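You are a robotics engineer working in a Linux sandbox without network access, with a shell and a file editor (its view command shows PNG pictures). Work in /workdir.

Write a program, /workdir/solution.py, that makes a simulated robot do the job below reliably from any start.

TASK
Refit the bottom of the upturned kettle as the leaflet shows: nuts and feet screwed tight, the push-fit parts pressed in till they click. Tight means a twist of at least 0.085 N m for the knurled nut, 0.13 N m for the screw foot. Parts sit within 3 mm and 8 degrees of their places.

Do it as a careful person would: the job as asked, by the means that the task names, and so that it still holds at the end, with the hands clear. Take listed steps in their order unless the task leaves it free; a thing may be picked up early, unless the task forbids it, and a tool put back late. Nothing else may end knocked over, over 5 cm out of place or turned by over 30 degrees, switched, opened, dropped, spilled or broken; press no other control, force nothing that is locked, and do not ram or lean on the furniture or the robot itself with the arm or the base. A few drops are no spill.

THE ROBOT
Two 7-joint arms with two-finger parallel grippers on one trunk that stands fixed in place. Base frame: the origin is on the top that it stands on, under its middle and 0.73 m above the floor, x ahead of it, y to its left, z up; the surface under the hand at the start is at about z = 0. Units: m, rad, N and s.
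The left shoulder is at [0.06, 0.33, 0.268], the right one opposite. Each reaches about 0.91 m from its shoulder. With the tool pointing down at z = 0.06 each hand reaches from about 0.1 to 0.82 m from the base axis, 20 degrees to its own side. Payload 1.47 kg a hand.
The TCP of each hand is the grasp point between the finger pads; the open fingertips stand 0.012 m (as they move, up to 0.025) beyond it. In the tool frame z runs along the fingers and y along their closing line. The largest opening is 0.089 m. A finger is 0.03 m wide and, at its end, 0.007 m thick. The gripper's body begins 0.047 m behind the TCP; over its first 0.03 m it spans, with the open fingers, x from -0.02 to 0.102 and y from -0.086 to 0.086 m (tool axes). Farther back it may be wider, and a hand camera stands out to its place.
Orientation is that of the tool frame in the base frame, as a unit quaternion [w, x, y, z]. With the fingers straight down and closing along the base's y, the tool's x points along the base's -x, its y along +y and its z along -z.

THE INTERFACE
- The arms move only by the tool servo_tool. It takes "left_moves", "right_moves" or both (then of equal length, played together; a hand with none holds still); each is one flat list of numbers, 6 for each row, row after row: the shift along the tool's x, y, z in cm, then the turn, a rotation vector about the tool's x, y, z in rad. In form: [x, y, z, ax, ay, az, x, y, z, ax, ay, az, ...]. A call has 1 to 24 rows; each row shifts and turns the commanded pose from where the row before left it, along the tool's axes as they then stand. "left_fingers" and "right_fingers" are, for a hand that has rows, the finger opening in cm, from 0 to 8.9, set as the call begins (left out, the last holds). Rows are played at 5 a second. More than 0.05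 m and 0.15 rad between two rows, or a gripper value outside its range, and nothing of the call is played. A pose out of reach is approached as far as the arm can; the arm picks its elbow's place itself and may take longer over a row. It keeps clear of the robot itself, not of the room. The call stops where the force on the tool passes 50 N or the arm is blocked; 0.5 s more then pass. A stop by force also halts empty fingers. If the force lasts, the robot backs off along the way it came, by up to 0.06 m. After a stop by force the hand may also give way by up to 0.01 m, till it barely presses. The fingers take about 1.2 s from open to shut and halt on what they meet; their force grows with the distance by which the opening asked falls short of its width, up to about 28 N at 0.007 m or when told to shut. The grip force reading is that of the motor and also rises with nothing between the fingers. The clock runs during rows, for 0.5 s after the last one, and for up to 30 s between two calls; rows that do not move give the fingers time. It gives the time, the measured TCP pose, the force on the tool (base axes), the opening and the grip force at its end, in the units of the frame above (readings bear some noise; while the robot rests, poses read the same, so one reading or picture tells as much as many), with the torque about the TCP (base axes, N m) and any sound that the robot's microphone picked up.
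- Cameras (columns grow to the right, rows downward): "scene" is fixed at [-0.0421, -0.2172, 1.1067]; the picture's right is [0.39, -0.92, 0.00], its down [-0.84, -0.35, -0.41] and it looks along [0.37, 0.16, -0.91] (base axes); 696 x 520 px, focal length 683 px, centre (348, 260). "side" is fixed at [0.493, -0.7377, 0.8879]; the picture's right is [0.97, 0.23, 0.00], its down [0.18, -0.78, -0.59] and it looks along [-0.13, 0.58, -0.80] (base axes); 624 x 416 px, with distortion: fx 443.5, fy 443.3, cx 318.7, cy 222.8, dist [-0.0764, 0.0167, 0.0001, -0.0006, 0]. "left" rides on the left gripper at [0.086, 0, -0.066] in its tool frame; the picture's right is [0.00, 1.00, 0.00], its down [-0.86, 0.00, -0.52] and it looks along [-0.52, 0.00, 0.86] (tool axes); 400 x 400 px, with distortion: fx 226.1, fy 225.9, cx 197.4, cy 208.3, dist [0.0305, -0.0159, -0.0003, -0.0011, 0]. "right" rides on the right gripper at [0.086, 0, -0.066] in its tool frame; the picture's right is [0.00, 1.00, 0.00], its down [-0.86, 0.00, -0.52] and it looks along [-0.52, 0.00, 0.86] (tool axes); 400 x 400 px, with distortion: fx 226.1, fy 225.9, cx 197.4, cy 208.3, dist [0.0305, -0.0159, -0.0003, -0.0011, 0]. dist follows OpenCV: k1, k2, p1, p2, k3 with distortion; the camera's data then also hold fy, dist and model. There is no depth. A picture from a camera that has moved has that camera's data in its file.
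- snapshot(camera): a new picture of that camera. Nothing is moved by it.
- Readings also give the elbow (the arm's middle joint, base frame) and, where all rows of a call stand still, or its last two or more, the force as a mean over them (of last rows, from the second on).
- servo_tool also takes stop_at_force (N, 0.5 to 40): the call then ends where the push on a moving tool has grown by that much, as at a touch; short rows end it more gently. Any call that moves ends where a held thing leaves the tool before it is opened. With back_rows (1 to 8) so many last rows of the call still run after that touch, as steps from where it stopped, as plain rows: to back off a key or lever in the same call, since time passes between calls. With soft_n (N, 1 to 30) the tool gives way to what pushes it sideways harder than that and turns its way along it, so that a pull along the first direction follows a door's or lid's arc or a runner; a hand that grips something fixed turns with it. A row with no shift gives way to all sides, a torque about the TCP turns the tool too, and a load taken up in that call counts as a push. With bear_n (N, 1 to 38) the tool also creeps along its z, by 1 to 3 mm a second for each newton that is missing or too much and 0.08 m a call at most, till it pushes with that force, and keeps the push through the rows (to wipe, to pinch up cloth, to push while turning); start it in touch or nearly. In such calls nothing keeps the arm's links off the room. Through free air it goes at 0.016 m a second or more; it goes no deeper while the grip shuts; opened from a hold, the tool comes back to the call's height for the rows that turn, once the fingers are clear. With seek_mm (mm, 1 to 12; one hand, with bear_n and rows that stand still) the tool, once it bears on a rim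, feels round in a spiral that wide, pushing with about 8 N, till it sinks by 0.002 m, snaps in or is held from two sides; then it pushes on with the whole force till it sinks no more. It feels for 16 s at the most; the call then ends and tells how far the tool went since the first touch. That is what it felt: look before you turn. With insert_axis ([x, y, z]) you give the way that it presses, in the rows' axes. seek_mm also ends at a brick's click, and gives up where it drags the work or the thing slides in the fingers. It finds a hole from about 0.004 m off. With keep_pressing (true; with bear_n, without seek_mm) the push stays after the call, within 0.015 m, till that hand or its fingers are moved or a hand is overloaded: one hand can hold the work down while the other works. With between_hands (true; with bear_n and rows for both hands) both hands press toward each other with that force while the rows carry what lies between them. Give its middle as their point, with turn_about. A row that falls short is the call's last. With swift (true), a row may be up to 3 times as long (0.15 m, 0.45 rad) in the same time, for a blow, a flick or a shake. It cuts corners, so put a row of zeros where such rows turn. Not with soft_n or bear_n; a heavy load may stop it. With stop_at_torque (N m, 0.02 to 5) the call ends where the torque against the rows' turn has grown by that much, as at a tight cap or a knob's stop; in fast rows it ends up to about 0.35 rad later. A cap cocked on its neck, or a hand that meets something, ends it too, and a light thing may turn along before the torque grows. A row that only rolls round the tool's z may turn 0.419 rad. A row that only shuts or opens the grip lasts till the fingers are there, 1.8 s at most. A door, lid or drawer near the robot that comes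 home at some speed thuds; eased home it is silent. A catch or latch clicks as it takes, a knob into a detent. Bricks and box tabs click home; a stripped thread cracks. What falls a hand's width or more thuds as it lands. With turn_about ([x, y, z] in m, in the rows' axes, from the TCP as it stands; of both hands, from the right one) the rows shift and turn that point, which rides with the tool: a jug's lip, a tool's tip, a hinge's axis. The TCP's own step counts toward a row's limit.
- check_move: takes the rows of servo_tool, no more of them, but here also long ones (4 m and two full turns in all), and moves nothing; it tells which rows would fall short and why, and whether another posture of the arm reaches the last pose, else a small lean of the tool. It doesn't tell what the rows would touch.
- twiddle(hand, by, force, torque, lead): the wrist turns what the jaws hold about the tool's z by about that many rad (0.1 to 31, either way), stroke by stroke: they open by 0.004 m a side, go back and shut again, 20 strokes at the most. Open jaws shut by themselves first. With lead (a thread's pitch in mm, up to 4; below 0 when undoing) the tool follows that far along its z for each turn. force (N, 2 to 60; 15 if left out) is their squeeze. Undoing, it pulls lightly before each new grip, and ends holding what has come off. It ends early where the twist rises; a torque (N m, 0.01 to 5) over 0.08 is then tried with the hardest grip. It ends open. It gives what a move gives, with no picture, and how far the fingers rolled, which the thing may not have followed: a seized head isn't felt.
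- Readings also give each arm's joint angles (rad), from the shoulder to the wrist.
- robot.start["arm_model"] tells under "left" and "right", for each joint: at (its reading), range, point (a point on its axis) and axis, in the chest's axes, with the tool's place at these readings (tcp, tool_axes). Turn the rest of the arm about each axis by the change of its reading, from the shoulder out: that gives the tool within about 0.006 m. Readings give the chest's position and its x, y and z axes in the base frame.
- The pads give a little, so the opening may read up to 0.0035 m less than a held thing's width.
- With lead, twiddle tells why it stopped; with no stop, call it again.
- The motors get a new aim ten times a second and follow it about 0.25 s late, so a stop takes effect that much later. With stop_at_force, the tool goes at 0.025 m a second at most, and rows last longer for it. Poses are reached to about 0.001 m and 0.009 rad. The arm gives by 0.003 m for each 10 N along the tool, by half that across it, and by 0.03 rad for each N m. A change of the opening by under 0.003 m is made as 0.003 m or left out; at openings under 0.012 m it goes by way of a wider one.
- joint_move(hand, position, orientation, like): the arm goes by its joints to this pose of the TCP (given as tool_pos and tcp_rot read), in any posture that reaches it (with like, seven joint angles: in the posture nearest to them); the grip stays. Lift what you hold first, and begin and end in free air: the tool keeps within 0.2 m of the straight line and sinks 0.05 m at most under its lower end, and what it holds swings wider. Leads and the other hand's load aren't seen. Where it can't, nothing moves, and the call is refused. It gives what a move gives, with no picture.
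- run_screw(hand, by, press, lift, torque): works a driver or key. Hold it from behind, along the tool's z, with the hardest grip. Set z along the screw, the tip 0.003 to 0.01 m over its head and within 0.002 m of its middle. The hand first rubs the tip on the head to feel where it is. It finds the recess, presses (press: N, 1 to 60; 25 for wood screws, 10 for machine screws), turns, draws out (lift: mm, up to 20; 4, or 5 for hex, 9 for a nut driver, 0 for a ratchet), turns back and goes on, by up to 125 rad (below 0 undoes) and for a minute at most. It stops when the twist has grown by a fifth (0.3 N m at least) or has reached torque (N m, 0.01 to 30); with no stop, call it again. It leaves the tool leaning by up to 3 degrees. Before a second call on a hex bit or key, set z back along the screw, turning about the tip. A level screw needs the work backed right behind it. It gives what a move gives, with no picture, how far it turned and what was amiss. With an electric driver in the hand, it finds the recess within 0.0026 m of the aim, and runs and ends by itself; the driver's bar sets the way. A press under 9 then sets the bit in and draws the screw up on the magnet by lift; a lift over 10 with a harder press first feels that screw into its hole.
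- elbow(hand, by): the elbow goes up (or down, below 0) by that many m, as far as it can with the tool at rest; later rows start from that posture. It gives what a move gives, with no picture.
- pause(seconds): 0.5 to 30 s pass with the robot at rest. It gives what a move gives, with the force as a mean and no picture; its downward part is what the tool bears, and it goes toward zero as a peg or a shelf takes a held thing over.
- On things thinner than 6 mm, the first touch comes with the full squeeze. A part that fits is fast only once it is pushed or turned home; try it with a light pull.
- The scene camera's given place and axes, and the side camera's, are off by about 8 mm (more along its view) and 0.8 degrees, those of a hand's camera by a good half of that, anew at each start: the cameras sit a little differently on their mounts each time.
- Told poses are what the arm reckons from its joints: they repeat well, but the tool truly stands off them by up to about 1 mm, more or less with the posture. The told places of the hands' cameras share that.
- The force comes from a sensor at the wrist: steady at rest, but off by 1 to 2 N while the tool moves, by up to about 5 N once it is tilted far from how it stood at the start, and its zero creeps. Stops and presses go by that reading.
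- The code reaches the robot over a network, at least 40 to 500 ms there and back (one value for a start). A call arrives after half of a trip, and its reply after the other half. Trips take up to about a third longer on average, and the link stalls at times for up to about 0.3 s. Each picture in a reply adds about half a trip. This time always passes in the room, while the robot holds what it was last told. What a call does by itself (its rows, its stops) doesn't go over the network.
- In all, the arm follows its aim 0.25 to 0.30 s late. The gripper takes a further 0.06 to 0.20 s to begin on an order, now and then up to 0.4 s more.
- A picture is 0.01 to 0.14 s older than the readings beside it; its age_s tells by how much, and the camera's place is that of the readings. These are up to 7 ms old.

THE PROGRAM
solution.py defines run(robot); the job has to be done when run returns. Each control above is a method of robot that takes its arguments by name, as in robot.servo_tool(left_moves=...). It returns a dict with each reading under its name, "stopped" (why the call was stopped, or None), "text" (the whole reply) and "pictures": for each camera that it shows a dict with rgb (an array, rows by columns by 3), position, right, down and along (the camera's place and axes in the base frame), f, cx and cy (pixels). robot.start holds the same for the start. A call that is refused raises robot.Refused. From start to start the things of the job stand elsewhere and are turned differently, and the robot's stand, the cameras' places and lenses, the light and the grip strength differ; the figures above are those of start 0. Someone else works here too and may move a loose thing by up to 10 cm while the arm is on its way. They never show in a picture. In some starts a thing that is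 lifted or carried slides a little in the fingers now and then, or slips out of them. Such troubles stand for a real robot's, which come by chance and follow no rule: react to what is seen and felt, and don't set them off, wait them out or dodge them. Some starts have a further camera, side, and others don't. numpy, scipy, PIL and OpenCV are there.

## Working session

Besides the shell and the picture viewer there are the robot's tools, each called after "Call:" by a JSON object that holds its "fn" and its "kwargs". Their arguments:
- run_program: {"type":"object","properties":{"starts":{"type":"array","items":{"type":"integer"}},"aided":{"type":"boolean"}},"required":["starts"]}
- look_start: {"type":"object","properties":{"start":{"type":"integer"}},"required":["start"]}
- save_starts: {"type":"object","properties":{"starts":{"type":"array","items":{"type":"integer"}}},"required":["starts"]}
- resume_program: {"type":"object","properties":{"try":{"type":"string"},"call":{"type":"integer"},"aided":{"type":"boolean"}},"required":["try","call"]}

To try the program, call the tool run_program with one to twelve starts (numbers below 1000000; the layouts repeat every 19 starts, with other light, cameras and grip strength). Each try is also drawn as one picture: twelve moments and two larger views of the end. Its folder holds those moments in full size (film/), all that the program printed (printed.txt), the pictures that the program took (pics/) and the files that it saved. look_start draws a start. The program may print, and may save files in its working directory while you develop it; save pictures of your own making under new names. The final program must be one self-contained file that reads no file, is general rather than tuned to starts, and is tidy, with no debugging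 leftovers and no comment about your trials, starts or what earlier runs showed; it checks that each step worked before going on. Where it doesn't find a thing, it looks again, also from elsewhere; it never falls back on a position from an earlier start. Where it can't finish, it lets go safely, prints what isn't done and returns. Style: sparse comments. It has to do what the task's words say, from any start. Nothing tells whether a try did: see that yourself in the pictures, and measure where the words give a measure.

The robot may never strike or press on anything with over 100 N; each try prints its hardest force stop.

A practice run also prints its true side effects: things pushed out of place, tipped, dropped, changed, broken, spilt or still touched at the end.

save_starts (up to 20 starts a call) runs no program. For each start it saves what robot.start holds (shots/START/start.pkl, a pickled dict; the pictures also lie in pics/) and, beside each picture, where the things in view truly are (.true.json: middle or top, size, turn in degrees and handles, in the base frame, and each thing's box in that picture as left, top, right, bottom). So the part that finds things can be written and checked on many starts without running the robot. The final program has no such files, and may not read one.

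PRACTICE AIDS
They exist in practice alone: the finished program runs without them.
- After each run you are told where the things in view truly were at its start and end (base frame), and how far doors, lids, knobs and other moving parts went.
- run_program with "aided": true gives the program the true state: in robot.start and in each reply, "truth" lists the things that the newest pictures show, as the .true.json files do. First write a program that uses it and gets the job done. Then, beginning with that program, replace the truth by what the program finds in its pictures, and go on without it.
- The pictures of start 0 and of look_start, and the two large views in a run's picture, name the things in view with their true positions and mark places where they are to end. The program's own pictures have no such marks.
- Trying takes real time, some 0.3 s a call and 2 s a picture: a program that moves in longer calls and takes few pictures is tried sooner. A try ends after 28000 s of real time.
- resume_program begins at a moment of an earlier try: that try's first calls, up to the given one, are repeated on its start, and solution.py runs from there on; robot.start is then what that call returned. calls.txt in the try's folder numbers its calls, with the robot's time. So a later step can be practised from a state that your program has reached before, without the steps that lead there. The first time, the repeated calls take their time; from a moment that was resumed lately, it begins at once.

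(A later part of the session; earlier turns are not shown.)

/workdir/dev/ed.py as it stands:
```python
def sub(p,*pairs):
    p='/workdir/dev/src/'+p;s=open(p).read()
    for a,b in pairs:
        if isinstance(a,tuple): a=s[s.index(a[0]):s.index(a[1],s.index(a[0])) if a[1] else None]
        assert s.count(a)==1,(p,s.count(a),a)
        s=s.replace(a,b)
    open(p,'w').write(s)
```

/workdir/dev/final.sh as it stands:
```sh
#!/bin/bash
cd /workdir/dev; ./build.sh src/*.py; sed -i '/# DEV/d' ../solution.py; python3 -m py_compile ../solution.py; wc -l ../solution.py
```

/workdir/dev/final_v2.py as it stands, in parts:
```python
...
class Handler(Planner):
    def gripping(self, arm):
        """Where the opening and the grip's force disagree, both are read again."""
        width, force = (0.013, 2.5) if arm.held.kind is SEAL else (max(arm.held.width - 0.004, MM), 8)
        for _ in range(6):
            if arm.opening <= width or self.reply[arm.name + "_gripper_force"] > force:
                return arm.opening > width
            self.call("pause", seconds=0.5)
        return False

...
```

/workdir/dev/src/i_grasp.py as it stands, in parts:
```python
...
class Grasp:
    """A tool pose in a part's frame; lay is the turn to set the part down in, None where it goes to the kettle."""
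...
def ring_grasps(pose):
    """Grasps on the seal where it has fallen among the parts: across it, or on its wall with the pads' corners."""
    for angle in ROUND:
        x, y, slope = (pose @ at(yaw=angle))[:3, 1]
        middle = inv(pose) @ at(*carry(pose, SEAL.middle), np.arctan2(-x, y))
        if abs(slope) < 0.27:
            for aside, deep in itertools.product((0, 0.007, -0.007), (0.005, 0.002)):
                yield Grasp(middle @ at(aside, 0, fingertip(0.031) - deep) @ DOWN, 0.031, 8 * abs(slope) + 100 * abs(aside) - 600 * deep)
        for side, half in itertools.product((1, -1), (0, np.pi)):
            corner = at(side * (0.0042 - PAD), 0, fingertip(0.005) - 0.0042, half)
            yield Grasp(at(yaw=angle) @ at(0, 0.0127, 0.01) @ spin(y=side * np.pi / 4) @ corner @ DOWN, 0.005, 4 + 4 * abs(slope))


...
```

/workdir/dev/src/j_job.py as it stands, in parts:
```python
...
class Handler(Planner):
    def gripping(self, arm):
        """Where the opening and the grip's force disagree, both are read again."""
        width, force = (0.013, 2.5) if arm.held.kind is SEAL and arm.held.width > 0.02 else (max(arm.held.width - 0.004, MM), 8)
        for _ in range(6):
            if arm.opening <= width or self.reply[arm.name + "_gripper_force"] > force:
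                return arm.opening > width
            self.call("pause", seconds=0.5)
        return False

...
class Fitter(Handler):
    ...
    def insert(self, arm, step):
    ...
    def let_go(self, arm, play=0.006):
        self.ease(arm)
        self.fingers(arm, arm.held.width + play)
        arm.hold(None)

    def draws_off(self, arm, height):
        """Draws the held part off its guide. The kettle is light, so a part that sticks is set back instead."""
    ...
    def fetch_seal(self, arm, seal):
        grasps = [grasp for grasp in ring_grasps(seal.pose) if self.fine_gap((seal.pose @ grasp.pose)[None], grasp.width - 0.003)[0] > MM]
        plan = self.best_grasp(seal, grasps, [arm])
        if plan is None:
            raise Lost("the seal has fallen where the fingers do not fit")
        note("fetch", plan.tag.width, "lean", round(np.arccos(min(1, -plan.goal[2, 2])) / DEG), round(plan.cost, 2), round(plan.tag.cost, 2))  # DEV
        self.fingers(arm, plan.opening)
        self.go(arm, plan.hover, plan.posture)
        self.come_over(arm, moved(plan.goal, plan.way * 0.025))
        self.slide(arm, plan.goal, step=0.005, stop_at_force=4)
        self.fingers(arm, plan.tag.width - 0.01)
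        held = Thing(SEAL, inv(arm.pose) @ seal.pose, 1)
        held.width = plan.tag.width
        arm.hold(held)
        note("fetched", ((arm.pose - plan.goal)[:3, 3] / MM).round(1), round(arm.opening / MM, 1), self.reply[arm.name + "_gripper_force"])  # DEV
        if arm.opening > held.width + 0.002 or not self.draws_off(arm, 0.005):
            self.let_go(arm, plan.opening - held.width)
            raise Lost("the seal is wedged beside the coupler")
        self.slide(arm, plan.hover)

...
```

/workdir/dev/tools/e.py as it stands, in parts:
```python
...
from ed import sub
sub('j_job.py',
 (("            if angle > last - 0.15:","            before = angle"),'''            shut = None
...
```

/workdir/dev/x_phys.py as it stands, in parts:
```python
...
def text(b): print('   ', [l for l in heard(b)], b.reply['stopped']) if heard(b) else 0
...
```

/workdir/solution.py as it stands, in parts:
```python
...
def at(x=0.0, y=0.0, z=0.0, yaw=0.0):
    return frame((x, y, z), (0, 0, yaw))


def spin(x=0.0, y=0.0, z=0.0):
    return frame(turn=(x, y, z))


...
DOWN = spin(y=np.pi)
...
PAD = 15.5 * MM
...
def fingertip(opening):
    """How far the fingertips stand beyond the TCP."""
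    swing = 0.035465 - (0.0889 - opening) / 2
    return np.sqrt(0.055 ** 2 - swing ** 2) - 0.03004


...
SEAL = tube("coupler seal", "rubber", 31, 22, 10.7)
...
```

View /tmp/u8.png

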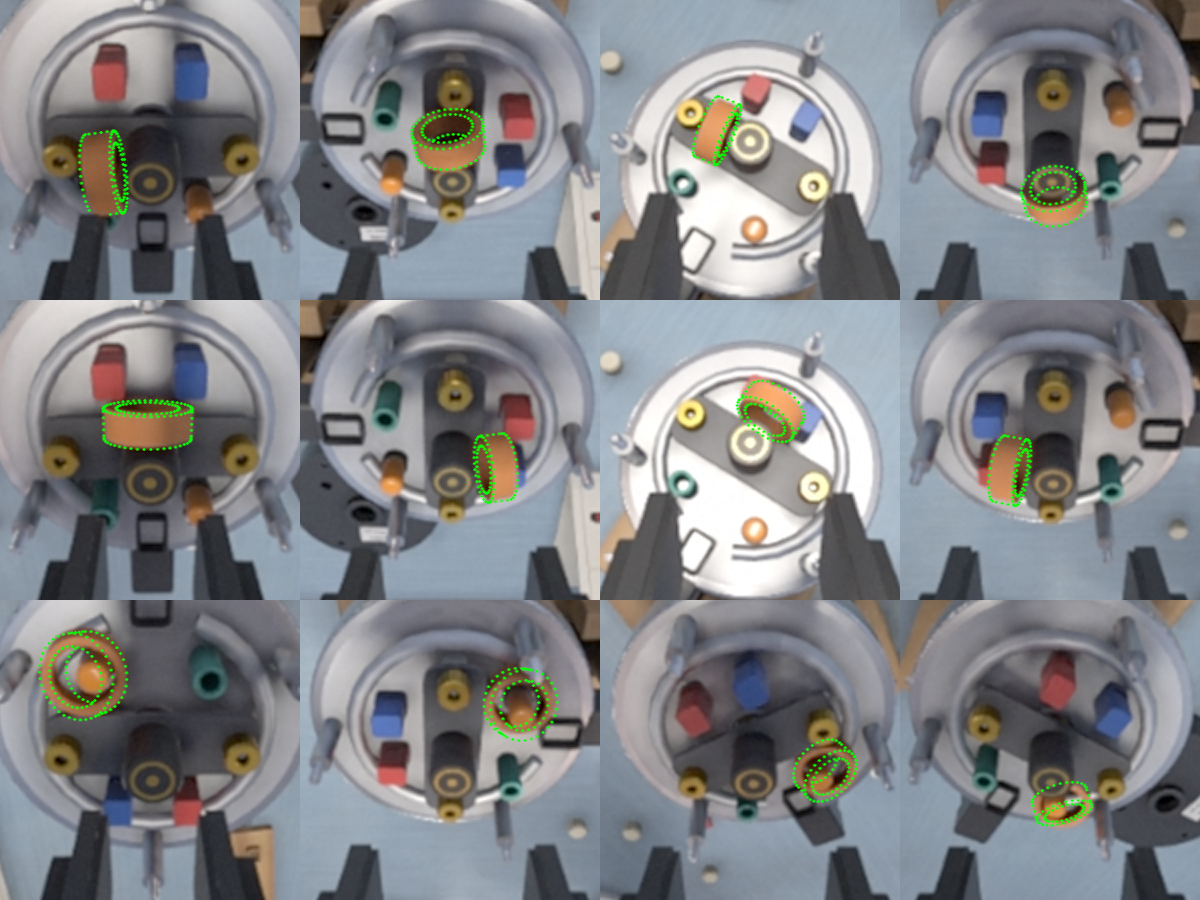

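```bash
cd /workdir && python3 - <<'E'
import sys; sys.path.insert(0,'dev')
from ed import sub
sub('i_grasp.py',
('''    """Grasps on the seal where it has fallen among the parts: across it, or on its wall with the pads' corners."""''',
 '''    """Grasps from straight above across the seal, however it has fallen among the parts."""'''),
("""        for side, half in itertools.product((1, -1), (0, np.pi)):
            corner = at(side * (0.0042 - PAD), 0, fingertip(0.005) - 0.0042, half)
            yield Grasp(at(yaw=angle) @ at(0, 0.0127, 0.01) @ spin(y=side * np.pi / 4) @ corner @ DOWN, 0.005, 4 + 4 * abs(slope))
""",""))
sub('j_job.py',
("if arm.held.kind is SEAL and arm.held.width > 0.02 else","if arm.held.kind is SEAL else"),
("""        if arm.opening > held.width + 0.002 or not self.draws_off(arm, 0.005):
            self.let_go(arm, plan.opening - held.width)
""","""        if not self.draws_off(arm, 0.005):
            self.let_go(arm)
"""))
E
dev/final.sh; rm -rf __pycache__; grep -n "note(\|DEV\|truth\|open(" solution.py | head; python3 -m pyflakes solution.py 2>/dev/null | head; diff dev/final_v2.py solution.py | head -150; cp solution.py dev/final_v3.py
```

```text
2559 /workdir/solution.py
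2517 ../solution.py
537a538
> COUPLER = shape(disc(20, 0, 25.3))
1721a1723,1732
> def ring_grasps(pose):
>     """Grasps from straight above across the seal, however it has fallen among the parts."""
>     for angle in ROUND:
>         x, y, slope = (pose @ at(yaw=angle))[:3, 1]
>         middle = inv(pose) @ at(*carry(pose, SEAL.middle), np.arctan2(-x, y))
>         if abs(slope) < 0.27:
>             for aside, deep in itertools.product((0, 0.007, -0.007), (0.005, 0.002)):
>                 yield Grasp(middle @ at(aside, 0, fingertip(0.031) - deep) @ DOWN, 0.031, 8 * abs(slope) + 100 * abs(aside) - 600 * deep)
> 
> 
2251a2263,2264
>         self.slide(arm, moved(arm.pose, UP * 0.05))
>         self.check_seal(self.look(arm), step)
2256c2269
<         coupler = [(seat, shape(disc(20, 0, step.meets / MM)))]
---
>         coupler = [(seat, COUPLER)]
2280a2294,2359
>     def rubber(self, view):
>         """Evidence whose votes are for the seal's colour over the kettle; the fitted parts may hide it or look like it."""
>         evidence = Evidence(view, ~view.shadow(view.screens, 2))
>         parts, pilot = (view.shadow([(self.kettle @ step.seat, step.kind.pinches[0][0]) for step in self.fitted if step.kind in kinds])
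>                         for kinds in (KINDS, [PILOT]))
>         shows = (evidence.votes["rubber"] > 0.06) & view.shadow([(self.kettle, shape(disc(147, -12, 35)))])
>         evidence.votes["rubber"] = np.float32(np.where(shows, 1 - 0.9 * pilot, 0.7 * parts - 1) * evidence.clear)
>         return evidence
> 
>     def check_seal(self, view, step):
>         """Tells whether a ring shows round the coupler. If not, the hand looks round, and fetches a seal that has fallen off."""
>         seat = self.kettle @ step.seat
>         seal = Thing(SEAL, moved(seat, UP * step.meets), 1)
>         seal.evidence = [self.rubber(view)]
>         for height in np.arange(0.008, step.meets + 0.008, 0.002):
>             ring = carry(seat, np.c_[0.0135 * np.cos(ROUND), 0.0135 * np.sin(ROUND), np.full(len(ROUND), height)])
>             ring = ring[view.sees(ring, [(seat, COUPLER)])]
>             if (sample(seal.evidence[0].votes["rubber"], view.project(ring)) > 0).sum() > 0.62 * len(ring):
>                 return True
>         for _ in range(3):
>             view = self.look(self.look_round(seal))
>             self.track_kettle(view)
>             seal.evidence.append(self.rubber(view))
>         seal.pose, self.last_place = self.fallen_seal(seal.evidence), seal.middle
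>         if seal.pose is not None:
>             if size((seal.middle - seat[:3, 3])[:2]) < 0.009:
>                 return False
>             self.fetch_seal(view.arm, seal)
>         raise Trouble("the seal fell off the coupler")
> 
>     def fallen_seal(self, evidences):
>         """The pose on the kettle that best covers the seal's colour in all the pictures, if there is one."""
>         cells = carry(self.kettle, np.mgrid[-64:65:4, -64:65:4, 4:50:4].reshape(3, -1).T * MM)
>         near = np.min([sample(cv2.GaussianBlur(np.maximum(one.votes["rubber"], 0), (0, 0), 12), one.view.project(cells)) for one in evidences], 0)
>         if near.max() < 0.15:
>             return None
>         poses = np.array([at(*cells[near.argmax()], yaw) @ spin(x=tilt) for yaw in ROUND for tilt in ROUND[:7]])
>         for spread in 0.75 ** np.arange(10):
>             votes = [[one.rate(SEAL, *stamp)[0, 0] for stamp in one.stamps(SEAL, poses @ at(*-SEAL.middle))] for one in evidences]
>             best = poses[np.argsort(-np.sum(votes, 0))[:8]]
>             poses = np.vstack([best] + [stepped(pose, self.random.normal(0, spread, (20, 6)) * np.repeat((0.004, 0.25), 3)) for pose in best])
>         x, y, z = best[0, :3, 2] * np.sign(best[0, 2, 2])
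>         return at(*best[0, :3, 3], np.arctan2(x, -y)) @ spin(x=np.arccos(min(z, 1))) @ at(*-SEAL.middle)
> 
>     def fetch_seal(self, arm, seal):
>         grasps = [grasp for grasp in ring_grasps(seal.pose) if self.fine_gap((seal.pose @ grasp.pose)[None], grasp.width - 0.003)[0] > MM]
>         plan = self.best_grasp(seal, grasps, [arm])
>         if plan is None:
>             raise Lost("the seal has fallen where the fingers do not fit")
>         self.fingers(arm, plan.opening)
>         self.go(arm, plan.hover, plan.posture)
>         self.come_over(arm, moved(plan.goal, plan.way * 0.025))
>         self.slide(arm, plan.goal, step=0.005, stop_at_force=4)
>         self.fingers(arm, plan.tag.width - 0.01)
>         held = Thing(SEAL, inv(arm.pose) @ seal.pose, 1)
>         held.width = plan.tag.width
>         arm.hold(held)
>         if not self.draws_off(arm, 0.005):
>             self.let_go(arm)
>             raise Lost("the seal is wedged beside the coupler")
>         self.slide(arm, plan.hover)
> 
>     def over_seal(self, arm, step, opening):
>         goal = self.reach_top(arm, step, opening)
>         return goal if self.check_seal(arm.last_view, step) else self.reach_top(arm, step, opening)
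> 
2285c2364
<             goal = self.reach_top(arm, step, opening)
---
>             goal = self.over_seal(arm, step, opening)
2292c2371
<                     goal = self.reach_top(arm, step, opening)
---
>                     goal = self.over_seal(arm, step, opening)
```

Call:
{"fn": "run_program", "kwargs": {"starts": [191,192,193,194,195,196,197,198,199,200,201,202]}}

```text
start 191: the program ran to its end; ended at 2166 s after 1335 calls; force stops 0; side effects: none; picture: runs/076_start191/film.png
truly, at the start (base frame, m): thermal cut-out middle [0.329, 0.056, 0.007], turned -116.0 degrees; kettle control middle [0.235, -0.04, 0.015], turned 13.0 degrees; ceramic spacer middle [0.345, -0.171, 0.007], turned 134.0 degrees; ceramic spacer middle [0.584, 0.151, 0.007], turned 122.0 degrees; steam pipe middle [0.45, 0.311, 0.013], turned 107.0 degrees; coupler seal middle [0.447, -0.314, 0.006], turned 5.0 degrees; bottom cover middle [0.588, -0.366, 0.022], turned 95.0 degrees; knurled nut middle [0.225, 0.189, 0.006], turned 165.0 degrees; knurled nut middle [0.573, 0.031, 0.006], turned -173.0 degrees; red link middle [0.498, 0.327, 0.006], turned 116.0 degrees; blue link middle [0.514, 0.128, 0.006], turned -5.0 degrees; pilot light middle [0.488, 0.217, 0.006], turned -3.0 degrees; switch arm middle [0.198, -0.188, 0.005], turned 157.0 degrees; switch paddle middle [0.275, 0.187, 0.006], turned 45.0 degrees; screw foot middle [0.287, -0.154, 0.007], turned 42.0 degrees; screw foot middle [0.39, -0.247, 0.007], turned 59.0 degrees
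truly, at the end (base frame, m): thermal cut-out middle [0.456, -0.068, 0.161], turned -118.0 degrees; kettle control middle [0.457, -0.068, 0.182], turned 89.0 degrees; steam pipe middle [0.434, -0.099, 0.167], turned 63.0 degrees; coupler seal middle [0.457, -0.068, 0.177], turned -1.0 degrees; bottom cover middle [0.457, -0.069, 0.177], turned -91.0 degrees; knurled nut middle [0.491, -0.07, 0.177], turned -177.0 degrees; red link middle [0.442, -0.039, 0.166], turned 89.0 degrees; blue link middle [0.472, -0.039, 0.166], turned -90.0 degrees; pilot light middle [0.477, -0.1, 0.166], turned -21.0 degrees; switch arm middle [0.455, -0.133, 0.167], turned -90.0 degrees; switch paddle middle [0.455, -0.159, 0.179], turned 0.0 degrees; screw foot middle [0.403, -0.099, 0.197], turned 47.0 degrees; screw foot middle [0.508, -0.1, 0.197], turned 67.0 degrees; screw foot middle [0.457, -0.008, 0.197], turned -51.0 degrees; vent cap middle [0.428, -0.102, 0.193], turned -42.0 degrees
Tightened to (N m): knurled nut 0.20, knurled nut 0.18, screw foot 0.27, screw foot 0.24, screw foot 0.24
All parts are fitted.

start 192: the program ran to its end; ended at 2254 s after 1295 calls; force stops 0; side effects: none; picture: runs/076_start192/film.png
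truly, at the start (base frame, m): thermal cut-out middle [0.217, 0.266, 0.007], turned 150.0 degrees; kettle control middle [0.479, 0.293, 0.015], turned 39.0 degrees; ceramic spacer middle [0.405, 0.133, 0.007], turned 15.0 degrees; ceramic spacer middle [0.271, 0.006, 0.007], turned 71.0 degrees; steam pipe middle [0.471, 0.116, 0.013], turned 29.0 degrees; coupler seal middle [0.253, -0.189, 0.006], turned -175.0 degrees; bottom cover middle [0.393, -0.265, 0.022], turned -86.0 degrees; knurled nut middle [0.522, 0.128, 0.006], turned 44.0 degrees; knurled nut middle [0.38, 0.236, 0.006], turned 44.0 degrees; red link middle [0.355, 0.386, 0.006], turned 26.0 degrees; blue link middle [0.275, 0.068, 0.006], turned 147.0 degrees; pilot light middle [0.071, 0.033, 0.006], turned 21.0 degrees; switch arm middle [0.243, -0.054, 0.005], turned -145.0 degrees; switch paddle middle [0.175, 0.015, 0.006], turned -14.0 degrees; screw foot middle [0.608, 0.022, 0.007], turned 53.0 degrees; screw foot middle [0.539, -0.046, 0.007], turned -172.0 degrees
truly, at the end (base frame, m): thermal cut-out middle [0.406, -0.02, 0.161], turned 90.0 degrees; kettle control middle [0.406, -0.019, 0.182], turned -91.0 degrees; ceramic spacer middle [0.441, -0.02, 0.161], turned -2.0 degrees; ceramic spacer middle [0.371, -0.019, 0.161], turned -88.0 degrees; steam pipe middle [0.384, -0.05, 0.167], turned 15.0 degrees; coupler seal middle [0.407, -0.02, 0.177], turned -91.0 degrees; bottom cover middle [0.406, -0.019, 0.177], turned -91.0 degrees; knurled nut middle [0.441, -0.02, 0.177], turned 17.0 degrees; knurled nut middle [0.371, -0.019, 0.177], turned -1.0 degrees; red link middle [0.391, 0.011, 0.166], turned 90.0 degrees; blue link middle [0.421, 0.01, 0.166], turned -90.0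 degrees; pilot light middle [0.428, -0.051, 0.166], turned -43.0 degrees; switch arm middle [0.405, -0.083, 0.167], turned -90.0 degrees; switch paddle middle [0.405, -0.109, 0.179], turned -91.0 degrees; screw foot middle [0.458, -0.051, 0.197], turned 46.0 degrees; screw foot middle [0.353, -0.049, 0.197], turned 135.0 degrees
Setback: the ceramic spacer has slid in the fingers
Tightened to (N m): knurled nut 0.19, knurled nut 0.16, screw foot 0.34, screw foot 0.26, screw foot 0.23
All parts are fitted.

start 193: the program ran to its end; ended at 2245 s after 1438 calls; force stops 0; side effects: none; picture: runs/076_start193/film.png
truly, at the start (base frame, m): thermal cut-out middle [0.522, 0.213, 0.007], turned 71.0 degrees; kettle control middle [0.549, 0.282, 0.015], turned 79.0 degrees; ceramic spacer middle [0.448, 0.106, 0.007], turned -97.0 degrees; ceramic spacer middle [0.553, 0.076, 0.007], turned 43.0 degrees; steam pipe middle [0.534, 0.373, 0.013], turned 126.0 degrees; coupler seal middle [0.389, -0.241, 0.006], turned -116.0 degrees; bottom cover middle [0.437, -0.379, 0.022], turned 88.0 degrees; knurled nut middle [0.265, -0.01, 0.006], turned 35.0 degrees; knurled nut middle [0.401, 0.052, 0.006], turned 171.0 degrees; red link middle [0.461, 0.272, 0.006], turned 45.0 degrees; blue link middle [0.382, -0.234, 0.017], turned 155.0 degrees; pilot light middle [0.291, 0.096, 0.006], turned -36.0 degrees; switch arm middle [0.233, 0.13, 0.005], turned 68.0 degrees; switch paddle middle [0.663, -0.119, 0.006], turned 146.0 degrees; screw foot middle [0.584, -0.033, 0.007], turned 75.0 degrees; screw foot middle [0.278, -0.179, 0.007], turned -154.0 degrees
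truly, at the end (base frame, m): thermal cut-out middle [0.456, -0.07, 0.161], turned 43.0 degrees; kettle control middle [0.456, -0.07, 0.182], turned 88.0 degrees; steam pipe middle [0.435, -0.101, 0.167], turned 50.0 degrees; coupler seal middle [0.456, -0.07, 0.177], turned -119.0 degrees; bottom cover middle [0.457, -0.069, 0.177], turned -91.0 degrees; knurled nut middle [0.421, -0.069, 0.177], turned 11.0 degrees; knurled nut middle [0.491, -0.071, 0.177], turned 72.0 degrees; red link middle [0.442, -0.04, 0.166], turned 89.0 degrees; blue link middle [0.472, -0.04, 0.166], turned -91.0 degrees; pilot light middle [0.476, -0.102, 0.166], turned 120.0 degrees; switch arm middle [0.455, -0.134, 0.167], turned -91.0 degrees; switch paddle middle [0.454, -0.16, 0.179], turned -1.0 degrees; screw foot middle [0.457, -0.009, 0.197], turned 117.0 degrees; screw foot middle [0.508, -0.102, 0.197], turned -136.0 degrees; screw foot middle [0.403, -0.099, 0.197], turned -131.0 degrees; vent cap middle [0.428, -0.102, 0.193], turned -53.0 degrees
Setback: the pilot light slipped out
Setback: the pilot light slipped out
Setback: the vent cap slipped out
Tightened to (N m): knurled nut 0.15, knurled nut 0.16, screw foot 0.24, screw foot 0.33, screw foot 0.27
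All parts are fitted.

start 194: the program ran to its end; ended at 2166 s after 1323 calls; force stops 0; side effects: none; picture: runs/076_start194/film.png
truly, at the start (base frame, m): thermal cut-out middle [0.446, 0.204, 0.007], turned -171.0 degrees; kettle control middle [0.419, 0.126, 0.015], turned -50.0 degrees; ceramic spacer middle [0.524, -0.021, 0.007], turned 177.0 degrees; ceramic spacer middle [0.535, 0.104, 0.007], turned 134.0 degrees; steam pipe middle [0.207, 0.123, 0.013], turned -18.0 degrees; coupler seal middle [0.396, -0.196, 0.006], turned -23.0 degrees; bottom cover middle [0.635, -0.245, 0.022], turned 7.0 degrees; knurled nut middle [0.272, 0.028, 0.006], turned -108.0 degrees; knurled nut middle [0.237, 0.02, 0.006], turned -137.0 degrees; red link middle [0.501, 0.334, 0.006], turned 60.0 degrees; blue link middle [0.253, 0.093, 0.006], turned -121.0 degrees; pilot light middle [0.285, 0.322, 0.006], turned 161.0 degrees; switch arm middle [0.52, -0.209, 0.005], turned 93.0 degrees; switch paddle middle [0.185, 0.009, 0.006], turned -2.0 degrees; screw foot middle [0.29, -0.184, 0.007], turned 2.0 degrees; screw foot middle [0.244, -0.092, 0.007], turned -69.0 degrees
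truly, at the end (base frame, m): thermal cut-out middle [0.405, -0.018, 0.161], turned 159.0 degrees; kettle control middle [0.406, -0.018, 0.182], turned -90.0 degrees; ceramic spacer middle [0.44, -0.018, 0.161], turned 131.0 degrees; ceramic spacer middle [0.37, -0.018, 0.161], turned 90.0 degrees; steam pipe middle [0.384, -0.049, 0.167], turned -5.0 degrees; coupler seal middle [0.406, -0.017, 0.177], turned -59.0 degrees; bottom cover middle [0.405, -0.018, 0.177], turned -90.0 degrees; knurled nut middle [0.44, -0.019, 0.177], turned -90.0 degrees; red link middle [0.391, 0.012, 0.166], turned 90.0 degrees; blue link middle [0.421, 0.012, 0.166], turned 90.0 degrees; switch arm middle [0.404, -0.082, 0.167], turned -91.0 degrees; switch paddle middle [0.404, -0.108, 0.179], turned -89.0 degrees; screw foot middle [0.406, 0.043, 0.197], turned 12.0 degrees; screw foot middle [0.458, -0.049, 0.197], turned -56.0 degrees; screw foot middle [0.352, -0.048, 0.197], turned 23.0 degrees; vent cap middle [0.377, -0.05, 0.193], turned -100.0 degrees
Tightened to (N m): knurled nut 0.17, knurled nut 0.15, screw foot 0.25, screw foot 0.25, screw foot 0.27
All parts are fitted.

start 195: the program ran to its end; ended at 2105 s after 1255 calls; force stops 0; side effects: none; picture: runs/076_start195/film.png
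truly, at the start (base frame, m): thermal cut-out middle [0.459, 0.178, 0.007], turned -116.0 degrees; kettle control middle [0.368, 0.099, 0.015], turned -90.0 degrees; ceramic spacer middle [0.307, 0.039, 0.007], turned 91.0 degrees; ceramic spacer middle [0.459, 0.248, 0.007], turned 99.0 degrees; steam pipe middle [0.512, 0.105, 0.013], turned 66.0 degrees; coupler seal middle [0.296, -0.028, 0.006], turned 176.0 degrees; bottom cover middle [0.573, -0.351, 0.022], turned 151.0 degrees; knurled nut middle [0.573, 0.042, 0.006], turned -142.0 degrees; knurled nut middle [0.557, 0.229, 0.006], turned -116.0 degrees; red link middle [0.542, 0.153, 0.006], turned 151.0 degrees; blue link middle [0.273, 0.268, 0.006], turned -29.0 degrees; pilot light middle [0.392, 0.212, 0.006], turned 40.0 degrees; switch arm middle [0.394, 0.342, 0.005], turned -14.0 degrees; switch paddle middle [0.263, -0.112, 0.006], turned 126.0 degrees; screw foot middle [0.261, 0.077, 0.007], turned 70.0 degrees; screw foot middle [0.409, -0.234, 0.007], turned 2.0 degrees
truly, at the end (base frame, m): thermal cut-out middle [0.457, -0.019, 0.161], turned -134.0 degrees; kettle control middle [0.456, -0.019, 0.182], turned -91.0 degrees; ceramic spacer middle [0.422, -0.019, 0.161], turned 99.0 degrees; ceramic spacer middle [0.492, -0.02, 0.161], turned 26.0 degrees; coupler seal middle [0.457, -0.019, 0.177], turned 129.0 degrees; bottom cover middle [0.456, -0.019, 0.177], turned -91.0 degrees; knurled nut middle [0.421, -0.018, 0.177], turned -179.0 degrees; knurled nut middle [0.491, -0.02, 0.177], turned -152.0 degrees; red link middle [0.442, 0.011, 0.166], turned -90.0 degrees; blue link middle [0.472, 0.011, 0.166], turned 89.0 degrees; pilot light middle [0.477, -0.051, 0.166],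 turned -31.0 degrees; switch arm middle [0.455, -0.083, 0.167], turned -91.0 degrees; switch paddle middle [0.454, -0.109, 0.179], turned 89.0 degrees; screw foot middle [0.457, 0.042, 0.197], turned 48.0 degrees; screw foot middle [0.403, -0.049, 0.197], turned -69.0 degrees; screw foot middle [0.508, -0.051, 0.197], turned 22.0 degrees
Setback: the fingers did not close on the blue link
Tightened to (N m): knurled nut 0.16, knurled nut 0.18, screw foot 0.26, screw foot 0.23, screw foot 0.30
All parts are fitted.

start 196: the program ran to its end; ended at 1929 s after 1319 calls; force stops 0; side effects: none; picture: runs/076_start196/film.png
truly, at the start (base frame, m): thermal cut-out middle [0.192, 0.22, 0.007], turned -143.0 degrees; kettle control middle [0.528, 0.249, 0.015], turned 102.0 degrees; ceramic spacer middle [0.272, -0.109, 0.007], turned 6.0 degrees; ceramic spacer middle [0.51, 0.11, 0.007], turned 155.0 degrees; steam pipe middle [0.448, 0.221, 0.013], turned 33.0 degrees; coupler seal middle [0.347, -0.137, 0.006], turned 173.0 degrees; bottom cover middle [0.472, -0.375, 0.022], turned -154.0 degrees; knurled nut middle [0.472, 0.134, 0.006], turned -18.0 degrees; knurled nut middle [0.283, 0.174, 0.006], turned 18.0 degrees; red link middle [0.503, 0.348, 0.006], turned -15.0 degrees; blue link middle [0.321, -0.047, 0.006], turned -103.0 degrees; pilot light middle [0.213, 0.058, 0.006], turned 21.0 degrees; switch arm middle [0.576, 0.15, 0.005], turned -82.0 degrees; switch paddle middle [0.22, -0.197, 0.006], turned -80.0 degrees; screw foot middle [0.261, -0.265, 0.007], turned 20.0 degrees; screw foot middle [0.296, -0.165, 0.007], turned 150.0 degrees
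truly, at the end (base frame, m): thermal cut-out middle [0.455, -0.068, 0.161], turned 173.0 degrees; kettle control middle [0.455, -0.068, 0.182], turned 89.0 degrees; ceramic spacer middle [0.42, -0.068, 0.161], turned 82.0 degrees; ceramic spacer middle [0.49, -0.069, 0.161], turned 137.0 degrees; steam pipe middle [0.434, -0.099, 0.168], turned 4.0 degrees; coupler seal middle [0.456, -0.069, 0.177], turned -107.0 degrees; bottom cover middle [0.456, -0.068, 0.177], turned -90.0 degrees; knurled nut middle [0.42, -0.068, 0.177], turned -26.0 degrees; knurled nut middle [0.49, -0.069, 0.177], turned -16.0 degrees; blue link middle [0.47, -0.038, 0.166], turned 90.0 degrees; pilot light middle [0.476, -0.099, 0.166], turned -110.0 degrees; switch arm middle [0.454, -0.132, 0.167], turned -90.0 degrees; switch paddle middle [0.454, -0.158, 0.179], turned -91.0 degrees; screw foot middle [0.508, -0.099, 0.197], turned 4.0 degrees; screw foot middle [0.455, -0.007, 0.197], turned -128.0 degrees; screw foot middle [0.402, -0.098, 0.197], turned -2.0 degrees
Tightened to (N m): knurled nut 0.20, knurled nut 0.20, screw foot 0.33, screw foot 0.21, screw foot 0.22
All parts are fitted.

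start 197: the program ran to its end; ended at 2459 s after 1415 calls; force stops 0; side effects: none; picture: runs/076_start197/film.png
truly, at the start (base frame, m): thermal cut-out middle [0.218, -0.105, 0.007], turned -83.0 degrees; kettle control middle [0.442, 0.149, 0.015], turned -2.0 degrees; ceramic spacer middle [0.264, -0.045, 0.007], turned -54.0 degrees; ceramic spacer middle [0.528, -0.053, 0.007], turned 164.0 degrees; steam pipe middle [0.446, 0.005, 0.013], turned -120.0 degrees; coupler seal middle [0.551, -0.232, 0.006], turned -76.0 degrees; bottom cover middle [0.473, -0.342, 0.022], turned 91.0 degrees; knurled nut middle [0.195, 0.218, 0.006], turned 67.0 degrees; knurled nut middle [0.096, -0.033, 0.006], turned 19.0 degrees; red link middle [0.368, -0.002, 0.006], turned 165.0 degrees; blue link middle [0.285, -0.274, 0.006], turned -175.0 degrees; pilot light middle [0.328, 0.155, 0.01], turned 17.0 degrees; switch arm middle [0.145, -0.187, 0.005], turned 100.0 degrees; switch paddle middle [0.541, -0.001, 0.006], turned 107.0 degrees; screw foot middle [0.232, -0.295, 0.007], turned -68.0 degrees; screw foot middle [0.226, -0.002, 0.007], turned 40.0 degrees
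truly, at the end (base frame, m): thermal cut-out middle [0.405, -0.12, 0.161], turned -67.0 degrees; kettle control middle [0.404, -0.12, 0.182], turned -90.0 degrees; ceramic spacer middle [0.44, -0.12, 0.161], turned -89.0 degrees; ceramic spacer middle [0.37, -0.119, 0.161], turned 163.0 degrees; steam pipe middle [0.384, -0.15, 0.167], turned -139.0 degrees; coupler seal middle [0.405, -0.12, 0.177], turned 25.0 degrees; bottom cover middle [0.405, -0.12, 0.177], turned -90.0 degrees; knurled nut middle [0.37, -0.119, 0.177], turned 72.0 degrees; blue link middle [0.42, -0.09, 0.166], turned -90.0 degrees; pilot light middle [0.426, -0.15, 0.166], turned -53.0 degrees; switch arm middle [0.405, -0.184, 0.167], turned -90.0 degrees; switch paddle middle [0.405, -0.21, 0.179], turned 90.0 degrees; screw foot middle [0.405, -0.059, 0.197], turned -113.0 degrees; screw foot middle [0.352, -0.15, 0.197], turned -17.0 degrees; screw foot middle [0.458, -0.15, 0.197], turned -177.0 degrees; vent cap middle [0.377, -0.153, 0.193], turned 18.0 degrees
Tightened to (N m): knurled nut 0.22, knurled nut 0.16, screw foot 0.22, screw foot 0.23, screw foot 0.33
All parts are fitted.

start 198: the program ran to its end; ended at 2656 s after 1559 calls; force stops 0; side effects: none; picture: runs/076_start198/film.png
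truly, at the start (base frame, m): thermal cut-out middle [0.518, -0.183, 0.007], turned 144.0 degrees; kettle control middle [0.319, 0.27, 0.015], turned 55.0 degrees; ceramic spacer middle [0.373, -0.191, 0.007], turned 94.0 degrees; ceramic spacer middle [0.444, 0.04, 0.007], turned 47.0 degrees; steam pipe middle [0.407, 0.391, 0.013], turned -137.0 degrees; coupler seal middle [0.056, 0.06, 0.006], turned 138.0 degrees; bottom cover middle [0.293, -0.339, 0.022], turned -34.0 degrees; knurled nut middle [0.459, -0.07, 0.006], turned -93.0 degrees; knurled nut middle [0.506, 0.038, 0.006], turned -86.0 degrees; red link middle [0.496, -0.123, 0.006], turned 31.0 degrees; blue link middle [0.147, -0.046, 0.006], turned -71.0 degrees; pilot light middle [0.618, 0.126, 0.006], turned -45.0 degrees; switch arm middle [0.296, 0.167, 0.005], turned 81.0 degrees; switch paddle middle [0.505, 0.228, 0.006], turned 117.0 degrees; screw foot middle [0.17, -0.081, 0.007], turned -163.0 degrees; screw foot middle [0.047, -0.146, 0.007], turned -54.0 degrees
truly, at the end (base frame, m): thermal cut-out middle [0.344, -0.016, 0.161], turned -174.0 degrees; kettle control middle [0.344, -0.016, 0.182], turned 44.0 degrees; ceramic spacer middle [0.369, -0.041, 0.161], turned 105.0 degrees; steam pipe middle [0.307, -0.023, 0.167], turned 164.0 degrees; coupler seal middle [0.344, -0.016, 0.177], turned -37.0 degrees; bottom cover middle [0.345, -0.016, 0.177], turned -136.0 degrees; red link middle [0.355, 0.015, 0.166], turned 44.0 degrees; blue link middle [0.376, -0.006, 0.166], turned -135.0 degrees; pilot light middle [0.337, -0.053, 0.166], turned -100.0 degrees; switch arm middle [0.299, -0.061, 0.167], turned -136.0 degrees; switch paddle middle [0.28, -0.079, 0.179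], turned -46.0 degrees; screw foot middle [0.388, 0.026, 0.197], turned -131.0 degrees; screw foot middle [0.36, -0.075, 0.197], turned -102.0 degrees; screw foot middle [0.285, 0.0, 0.197], turned -4.0 degrees; vent cap middle [0.302, -0.019, 0.193], turned -70.0 degrees
Setback: the red link slipped out
Setback: stopped (right hand): the held thing left the tool; the commanded pose is now the measured one
Setback: the vent cap slipped out
Setback: the fingers did not close on the vent cap
Tightened to (N m): knurled nut 0.17, knurled nut 0.17, screw foot 0.24, screw foot 0.21, screw foot 0.23
All parts are fitted.

start 199: the program ran to its end; ended at 2115 s after 1350 calls; force stops 0; side effects: none; picture: runs/076_start199/film.png
truly, at the start (base frame, m): thermal cut-out middle [0.424, 0.182, 0.007], turned -10.0 degrees; kettle control middle [0.595, 0.003, 0.015], turned -96.0 degrees; ceramic spacer middle [0.47, 0.37, 0.007], turned 179.0 degrees; ceramic spacer middle [0.231, -0.066, 0.007], turned -81.0 degrees; steam pipe middle [0.281, 0.018, 0.013], turned 121.0 degrees; coupler seal middle [0.366, -0.195, 0.006], turned 9.0 degrees; bottom cover middle [0.491, -0.341, 0.022], turned 77.0 degrees; knurled nut middle [0.351, 0.38, 0.006], turned -56.0 degrees; knurled nut middle [0.495, 0.294, 0.006], turned -111.0 degrees; red link middle [0.423, 0.319, 0.006], turned 124.0 degrees; blue link middle [0.302, 0.344, 0.006], turned -34.0 degrees; pilot light middle [0.108, 0.2, 0.006], turned -90.0 degrees; switch arm middle [0.234, 0.125, 0.005], turned -87.0 degrees; switch paddle middle [0.172, -0.103, 0.006], turned -52.0 degrees; screw foot middle [0.551, -0.072, 0.007], turned 65.0 degrees; screw foot middle [0.151, -0.235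, 0.007], turned 26.0 degrees
truly, at the end (base frame, m): thermal cut-out middle [0.405, -0.019, 0.161], turned -45.0 degrees; kettle control middle [0.405, -0.019, 0.182], turned -91.0 degrees; ceramic spacer middle [0.37, -0.018, 0.161], turned 142.0 degrees; ceramic spacer middle [0.44, -0.019, 0.161], turned 44.0 degrees; steam pipe middle [0.384, -0.049, 0.167], turned 59.0 degrees; coupler seal middle [0.406, -0.018, 0.177], turned -29.0 degrees; bottom cover middle [0.406, -0.018, 0.177], turned -90.0 degrees; knurled nut middle [0.44, -0.019, 0.177], turned -62.0 degrees; knurled nut middle [0.37, -0.019, 0.177], turned 30.0 degrees; red link middle [0.391, 0.011, 0.166], turned 91.0 degrees; blue link middle [0.421, 0.011, 0.166], turned 90.0 degrees; pilot light middle [0.426, -0.05, 0.166], turned -59.0 degrees; switch arm middle [0.405, -0.083, 0.167], turned -91.0 degrees; switch paddle middle [0.404, -0.109, 0.179], turned 89.0 degrees; screw foot middle [0.458, -0.05, 0.197], turned 71.0 degrees; screw foot middle [0.352, -0.049, 0.197], turned -72.0 degrees
Setback: the fingers did not close on the ceramic spacer
Tightened to (N m): knurled nut 0.21, knurled nut 0.16, screw foot 0.27, screw foot 0.29, screw foot 0.22
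All parts are fitted.

start 200: the program ran to its end; ended at 1871 s after 1288 calls; force stops 0; side effects: none; picture: runs/076_start200/film.png
truly, at the start (base frame, m): thermal cut-out middle [0.407, 0.191, 0.007], turned 53.0 degrees; kettle control middle [0.459, 0.259, 0.015], turned 9.0 degrees; ceramic spacer middle [0.435, 0.353, 0.007], turned -60.0 degrees; ceramic spacer middle [0.383, 0.296, 0.007], turned 120.0 degrees; steam pipe middle [0.27, 0.197, 0.013], turned -86.0 degrees; coupler seal middle [0.612, -0.025, 0.006], turned -147.0 degrees; bottom cover middle [0.413, -0.368, 0.022], turned -109.0 degrees; knurled nut middle [0.545, 0.319, 0.006], turned 152.0 degrees; knurled nut middle [0.517, 0.257, 0.006], turned 81.0 degrees; red link middle [0.502, 0.152, 0.006], turned 67.0 degrees; blue link middle [0.4, 0.401, 0.006], turned 2.0 degrees; pilot light middle [0.451, 0.141, 0.006], turned 140.0 degrees; switch arm middle [0.216, -0.027, 0.005], turned -12.0 degrees; switch paddle middle [0.171, 0.085, 0.006], turned 45.0 degrees; screw foot middle [0.415, -0.183, 0.007], turned 147.0 degrees; screw foot middle [0.64, 0.026, 0.007], turned -134.0 degrees
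truly, at the end (base frame, m): thermal cut-out middle [0.456, 0.031, 0.161], turned 38.0 degrees; kettle control middle [0.456, 0.031, 0.182], turned -92.0 degrees; ceramic spacer middle [0.421, 0.031, 0.161], turned -83.0 degrees; ceramic spacer middle [0.491, 0.03, 0.161], turned 108.0 degrees; steam pipe middle [0.435, 0.001, 0.167], turned -101.0 degrees; coupler seal middle [0.456, 0.031, 0.177], turned 154.0 degrees; bottom cover middle [0.457, 0.032, 0.177], turned -91.0 degrees; blue link middle [0.472, 0.061, 0.166], turned 89.0 degrees; switch arm middle [0.455, -0.033, 0.167], turned -92.0 degrees; switch paddle middle [0.454, -0.059, 0.179], turned -1.0 degrees; screw foot middle [0.508, 0.0, 0.197], turned 154.0 degrees; screw foot middle [0.457, 0.092, 0.197], turned -122.0 degrees; screw foot middle [0.403, 0.002, 0.197], turned 168.0 degrees; vent cap middle [0.428, -0.001, 0.193], turned 68.0 degrees
Setback: the fingers did not close on the screw foot
Tightened to (N m): knurled nut 0.15, knurled nut 0.21, screw foot 0.22, screw foot 0.27, screw foot 0.22
All parts are fitted.

start 201: the program ran to its end; ended at 2049 s after 1286 calls; force stops 0; side effects: none; picture: runs/076_start201/film.png
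truly, at the start (base frame, m): thermal cut-out middle [0.492, 0.116, 0.007], turned -2.0 degrees; kettle control middle [0.539, 0.137, 0.015], turned -179.0 degrees; ceramic spacer middle [0.483, 0.315, 0.007], turned -151.0 degrees; ceramic spacer middle [0.27, -0.055, 0.007], turned 13.0 degrees; steam pipe middle [0.498, 0.055, 0.013], turned 0.0 degrees; coupler seal middle [0.304, -0.19, 0.006], turned 63.0 degrees; bottom cover middle [0.629, -0.313, 0.022], turned -117.0 degrees; knurled nut middle [0.326, 0.155, 0.006], turned 31.0 degrees; knurled nut middle [0.503, 0.257, 0.006], turned -43.0 degrees; red link middle [0.597, -0.049, 0.006], turned -156.0 degrees; blue link middle [0.312, 0.031, 0.006], turned -128.0 degrees; pilot light middle [0.393, 0.378, 0.006], turned 129.0 degrees; switch arm middle [0.415, -0.242, 0.005], turned 15.0 degrees; switch paddle middle [0.237, 0.029, 0.006], turned 86.0 degrees; screw foot middle [0.26, -0.101, 0.007], turned 85.0 degrees; screw foot middle [0.329, -0.367, 0.007], turned 62.0 degrees
truly, at the end (base frame, m): kettle control middle [0.456, -0.069, 0.182], turned 90.0 degrees; ceramic spacer middle [0.49, -0.069, 0.161], turned -56.0 degrees; coupler seal middle [0.457, -0.069, 0.177], turned -4.0 degrees; bottom cover middle [0.456, -0.069, 0.177], turned -91.0 degrees; red link middle [0.44, -0.038, 0.166], turned -91.0 degrees; blue link middle [0.47, -0.038, 0.166], turned -90.0 degrees; switch arm middle [0.455, -0.132, 0.167], turned -90.0 degrees; switch paddle middle [0.455, -0.158, 0.179], turned 179.0 degrees; screw foot middle [0.456, -0.007, 0.197], turned 65.0 degrees; screw foot middle [0.402, -0.099, 0.197], turned 101.0 degrees; screw foot middle [0.508, -0.099, 0.197], turned 148.0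 degrees; vent cap middle [0.427, -0.102, 0.193], turned 79.0 degrees
Setback: the steam pipe slipped out
Tightened to (N m): knurled nut 0.17, knurled nut 0.22, screw foot 0.26, screw foot 0.28, screw foot 0.24
All parts are fitted.

start 202: the program ran to its end; ended at 2320 s after 1294 calls; force stops 0; side effects: none; picture: runs/076_start202/film.png
truly, at the start (base frame, m): thermal cut-out middle [0.315, -0.139, 0.007], turned -117.0 degrees; kettle control middle [0.508, 0.161, 0.015], turned 108.0 degrees; ceramic spacer middle [0.334, -0.197, 0.007], turned -112.0 degrees; ceramic spacer middle [0.655, -0.045, 0.007], turned -161.0 degrees; steam pipe middle [0.527, 0.226, 0.013], turned 148.0 degrees; coupler seal middle [0.506, -0.307, 0.006], turned -95.0 degrees; bottom cover middle [0.632, -0.155, 0.022], turned -92.0 degrees; knurled nut middle [0.474, 0.041, 0.006], turned -73.0 degrees; knurled nut middle [0.211, -0.055, 0.006], turned -60.0 degrees; red link middle [0.172, -0.184, 0.006], turned -133.0 degrees; blue link middle [0.273, 0.054, 0.006], turned -58.0 degrees; pilot light middle [0.384, 0.053, 0.006], turned -69.0 degrees; switch arm middle [0.435, 0.275, 0.005], turned -57.0 degrees; switch paddle middle [0.296, -0.233, 0.006], turned 171.0 degrees; screw foot middle [0.252, -0.316, 0.007], turned 10.0 degrees; screw foot middle [0.285, -0.03, 0.007], turned -112.0 degrees
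truly, at the end (base frame, m): thermal cut-out middle [0.455, -0.068, 0.161], turned -117.0 degrees; kettle control middle [0.456, -0.068, 0.182], turned 90.0 degrees; coupler seal middle [0.456, -0.068, 0.177], turned -139.0 degrees; bottom cover middle [0.455, -0.069, 0.177], turned -90.0 degrees; knurled nut middle [0.49, -0.069, 0.177], turned -90.0 degrees; red link middle [0.441, -0.039, 0.166], turned -90.0 degrees; blue link middle [0.471, -0.039, 0.166], turned 90.0 degrees; pilot light middle [0.476, -0.1, 0.166], turned 8.0 degrees; switch arm middle [0.455, -0.133, 0.167], turned -90.0 degrees; switch paddle middle [0.455, -0.159, 0.179], turned -90.0 degrees; screw foot middle [0.402, -0.099, 0.197], turned 37.0 degrees; screw foot middle [0.456, -0.008, 0.197], turned -151.0 degrees; screw foot middle [0.508, -0.1, 0.197], turned 66.0 degrees; vent cap middle [0.427, -0.102, 0.193], turned 146.0 degrees
Tightened to (N m): knurled nut 0.17, knurled nut 0.16, screw foot 0.27, screw foot 0.26, screw foot 0.21
All parts are fitted.
```

```bash
cd /workdir; ls runs/076_start192 runs/076_start192/film; ls runs/076_start192/pics | tail -4; python3 - <<'E'
import glob, json, numpy as np
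from PIL import Image, ImageDraw
W=Image.new('RGB',(4*400,3*400))
for i,s in enumerate(range(191,203)):
    p=sorted(glob.glob(f'runs/076_start{s}/pics/*.png'))[-1]
    im=Image.open(p).convert('RGB').resize((400,400)); ImageDraw.Draw(im).text((5,5),f"{s} {p.split('/')[-1]}",fill=(255,255,0))
    W.paste(im,(i%4*400,i//4*400))
W.save('/tmp/end.png')
E
```

```text
runs/076_start192:
calls.txt
film
film.png
pics
printed.txt
solution.py

runs/076_start192/film:
00_0s.png
01_62s.png
02_149s.png
03_217s.png
04_334s.png
05_516s.png
06_806s.png
07_1046s.png
08_1289s.png
09_1506s.png
10_1854s.png
11_2254s.png
993_left.json
993_left.png
999_left.json
999_left.png
```

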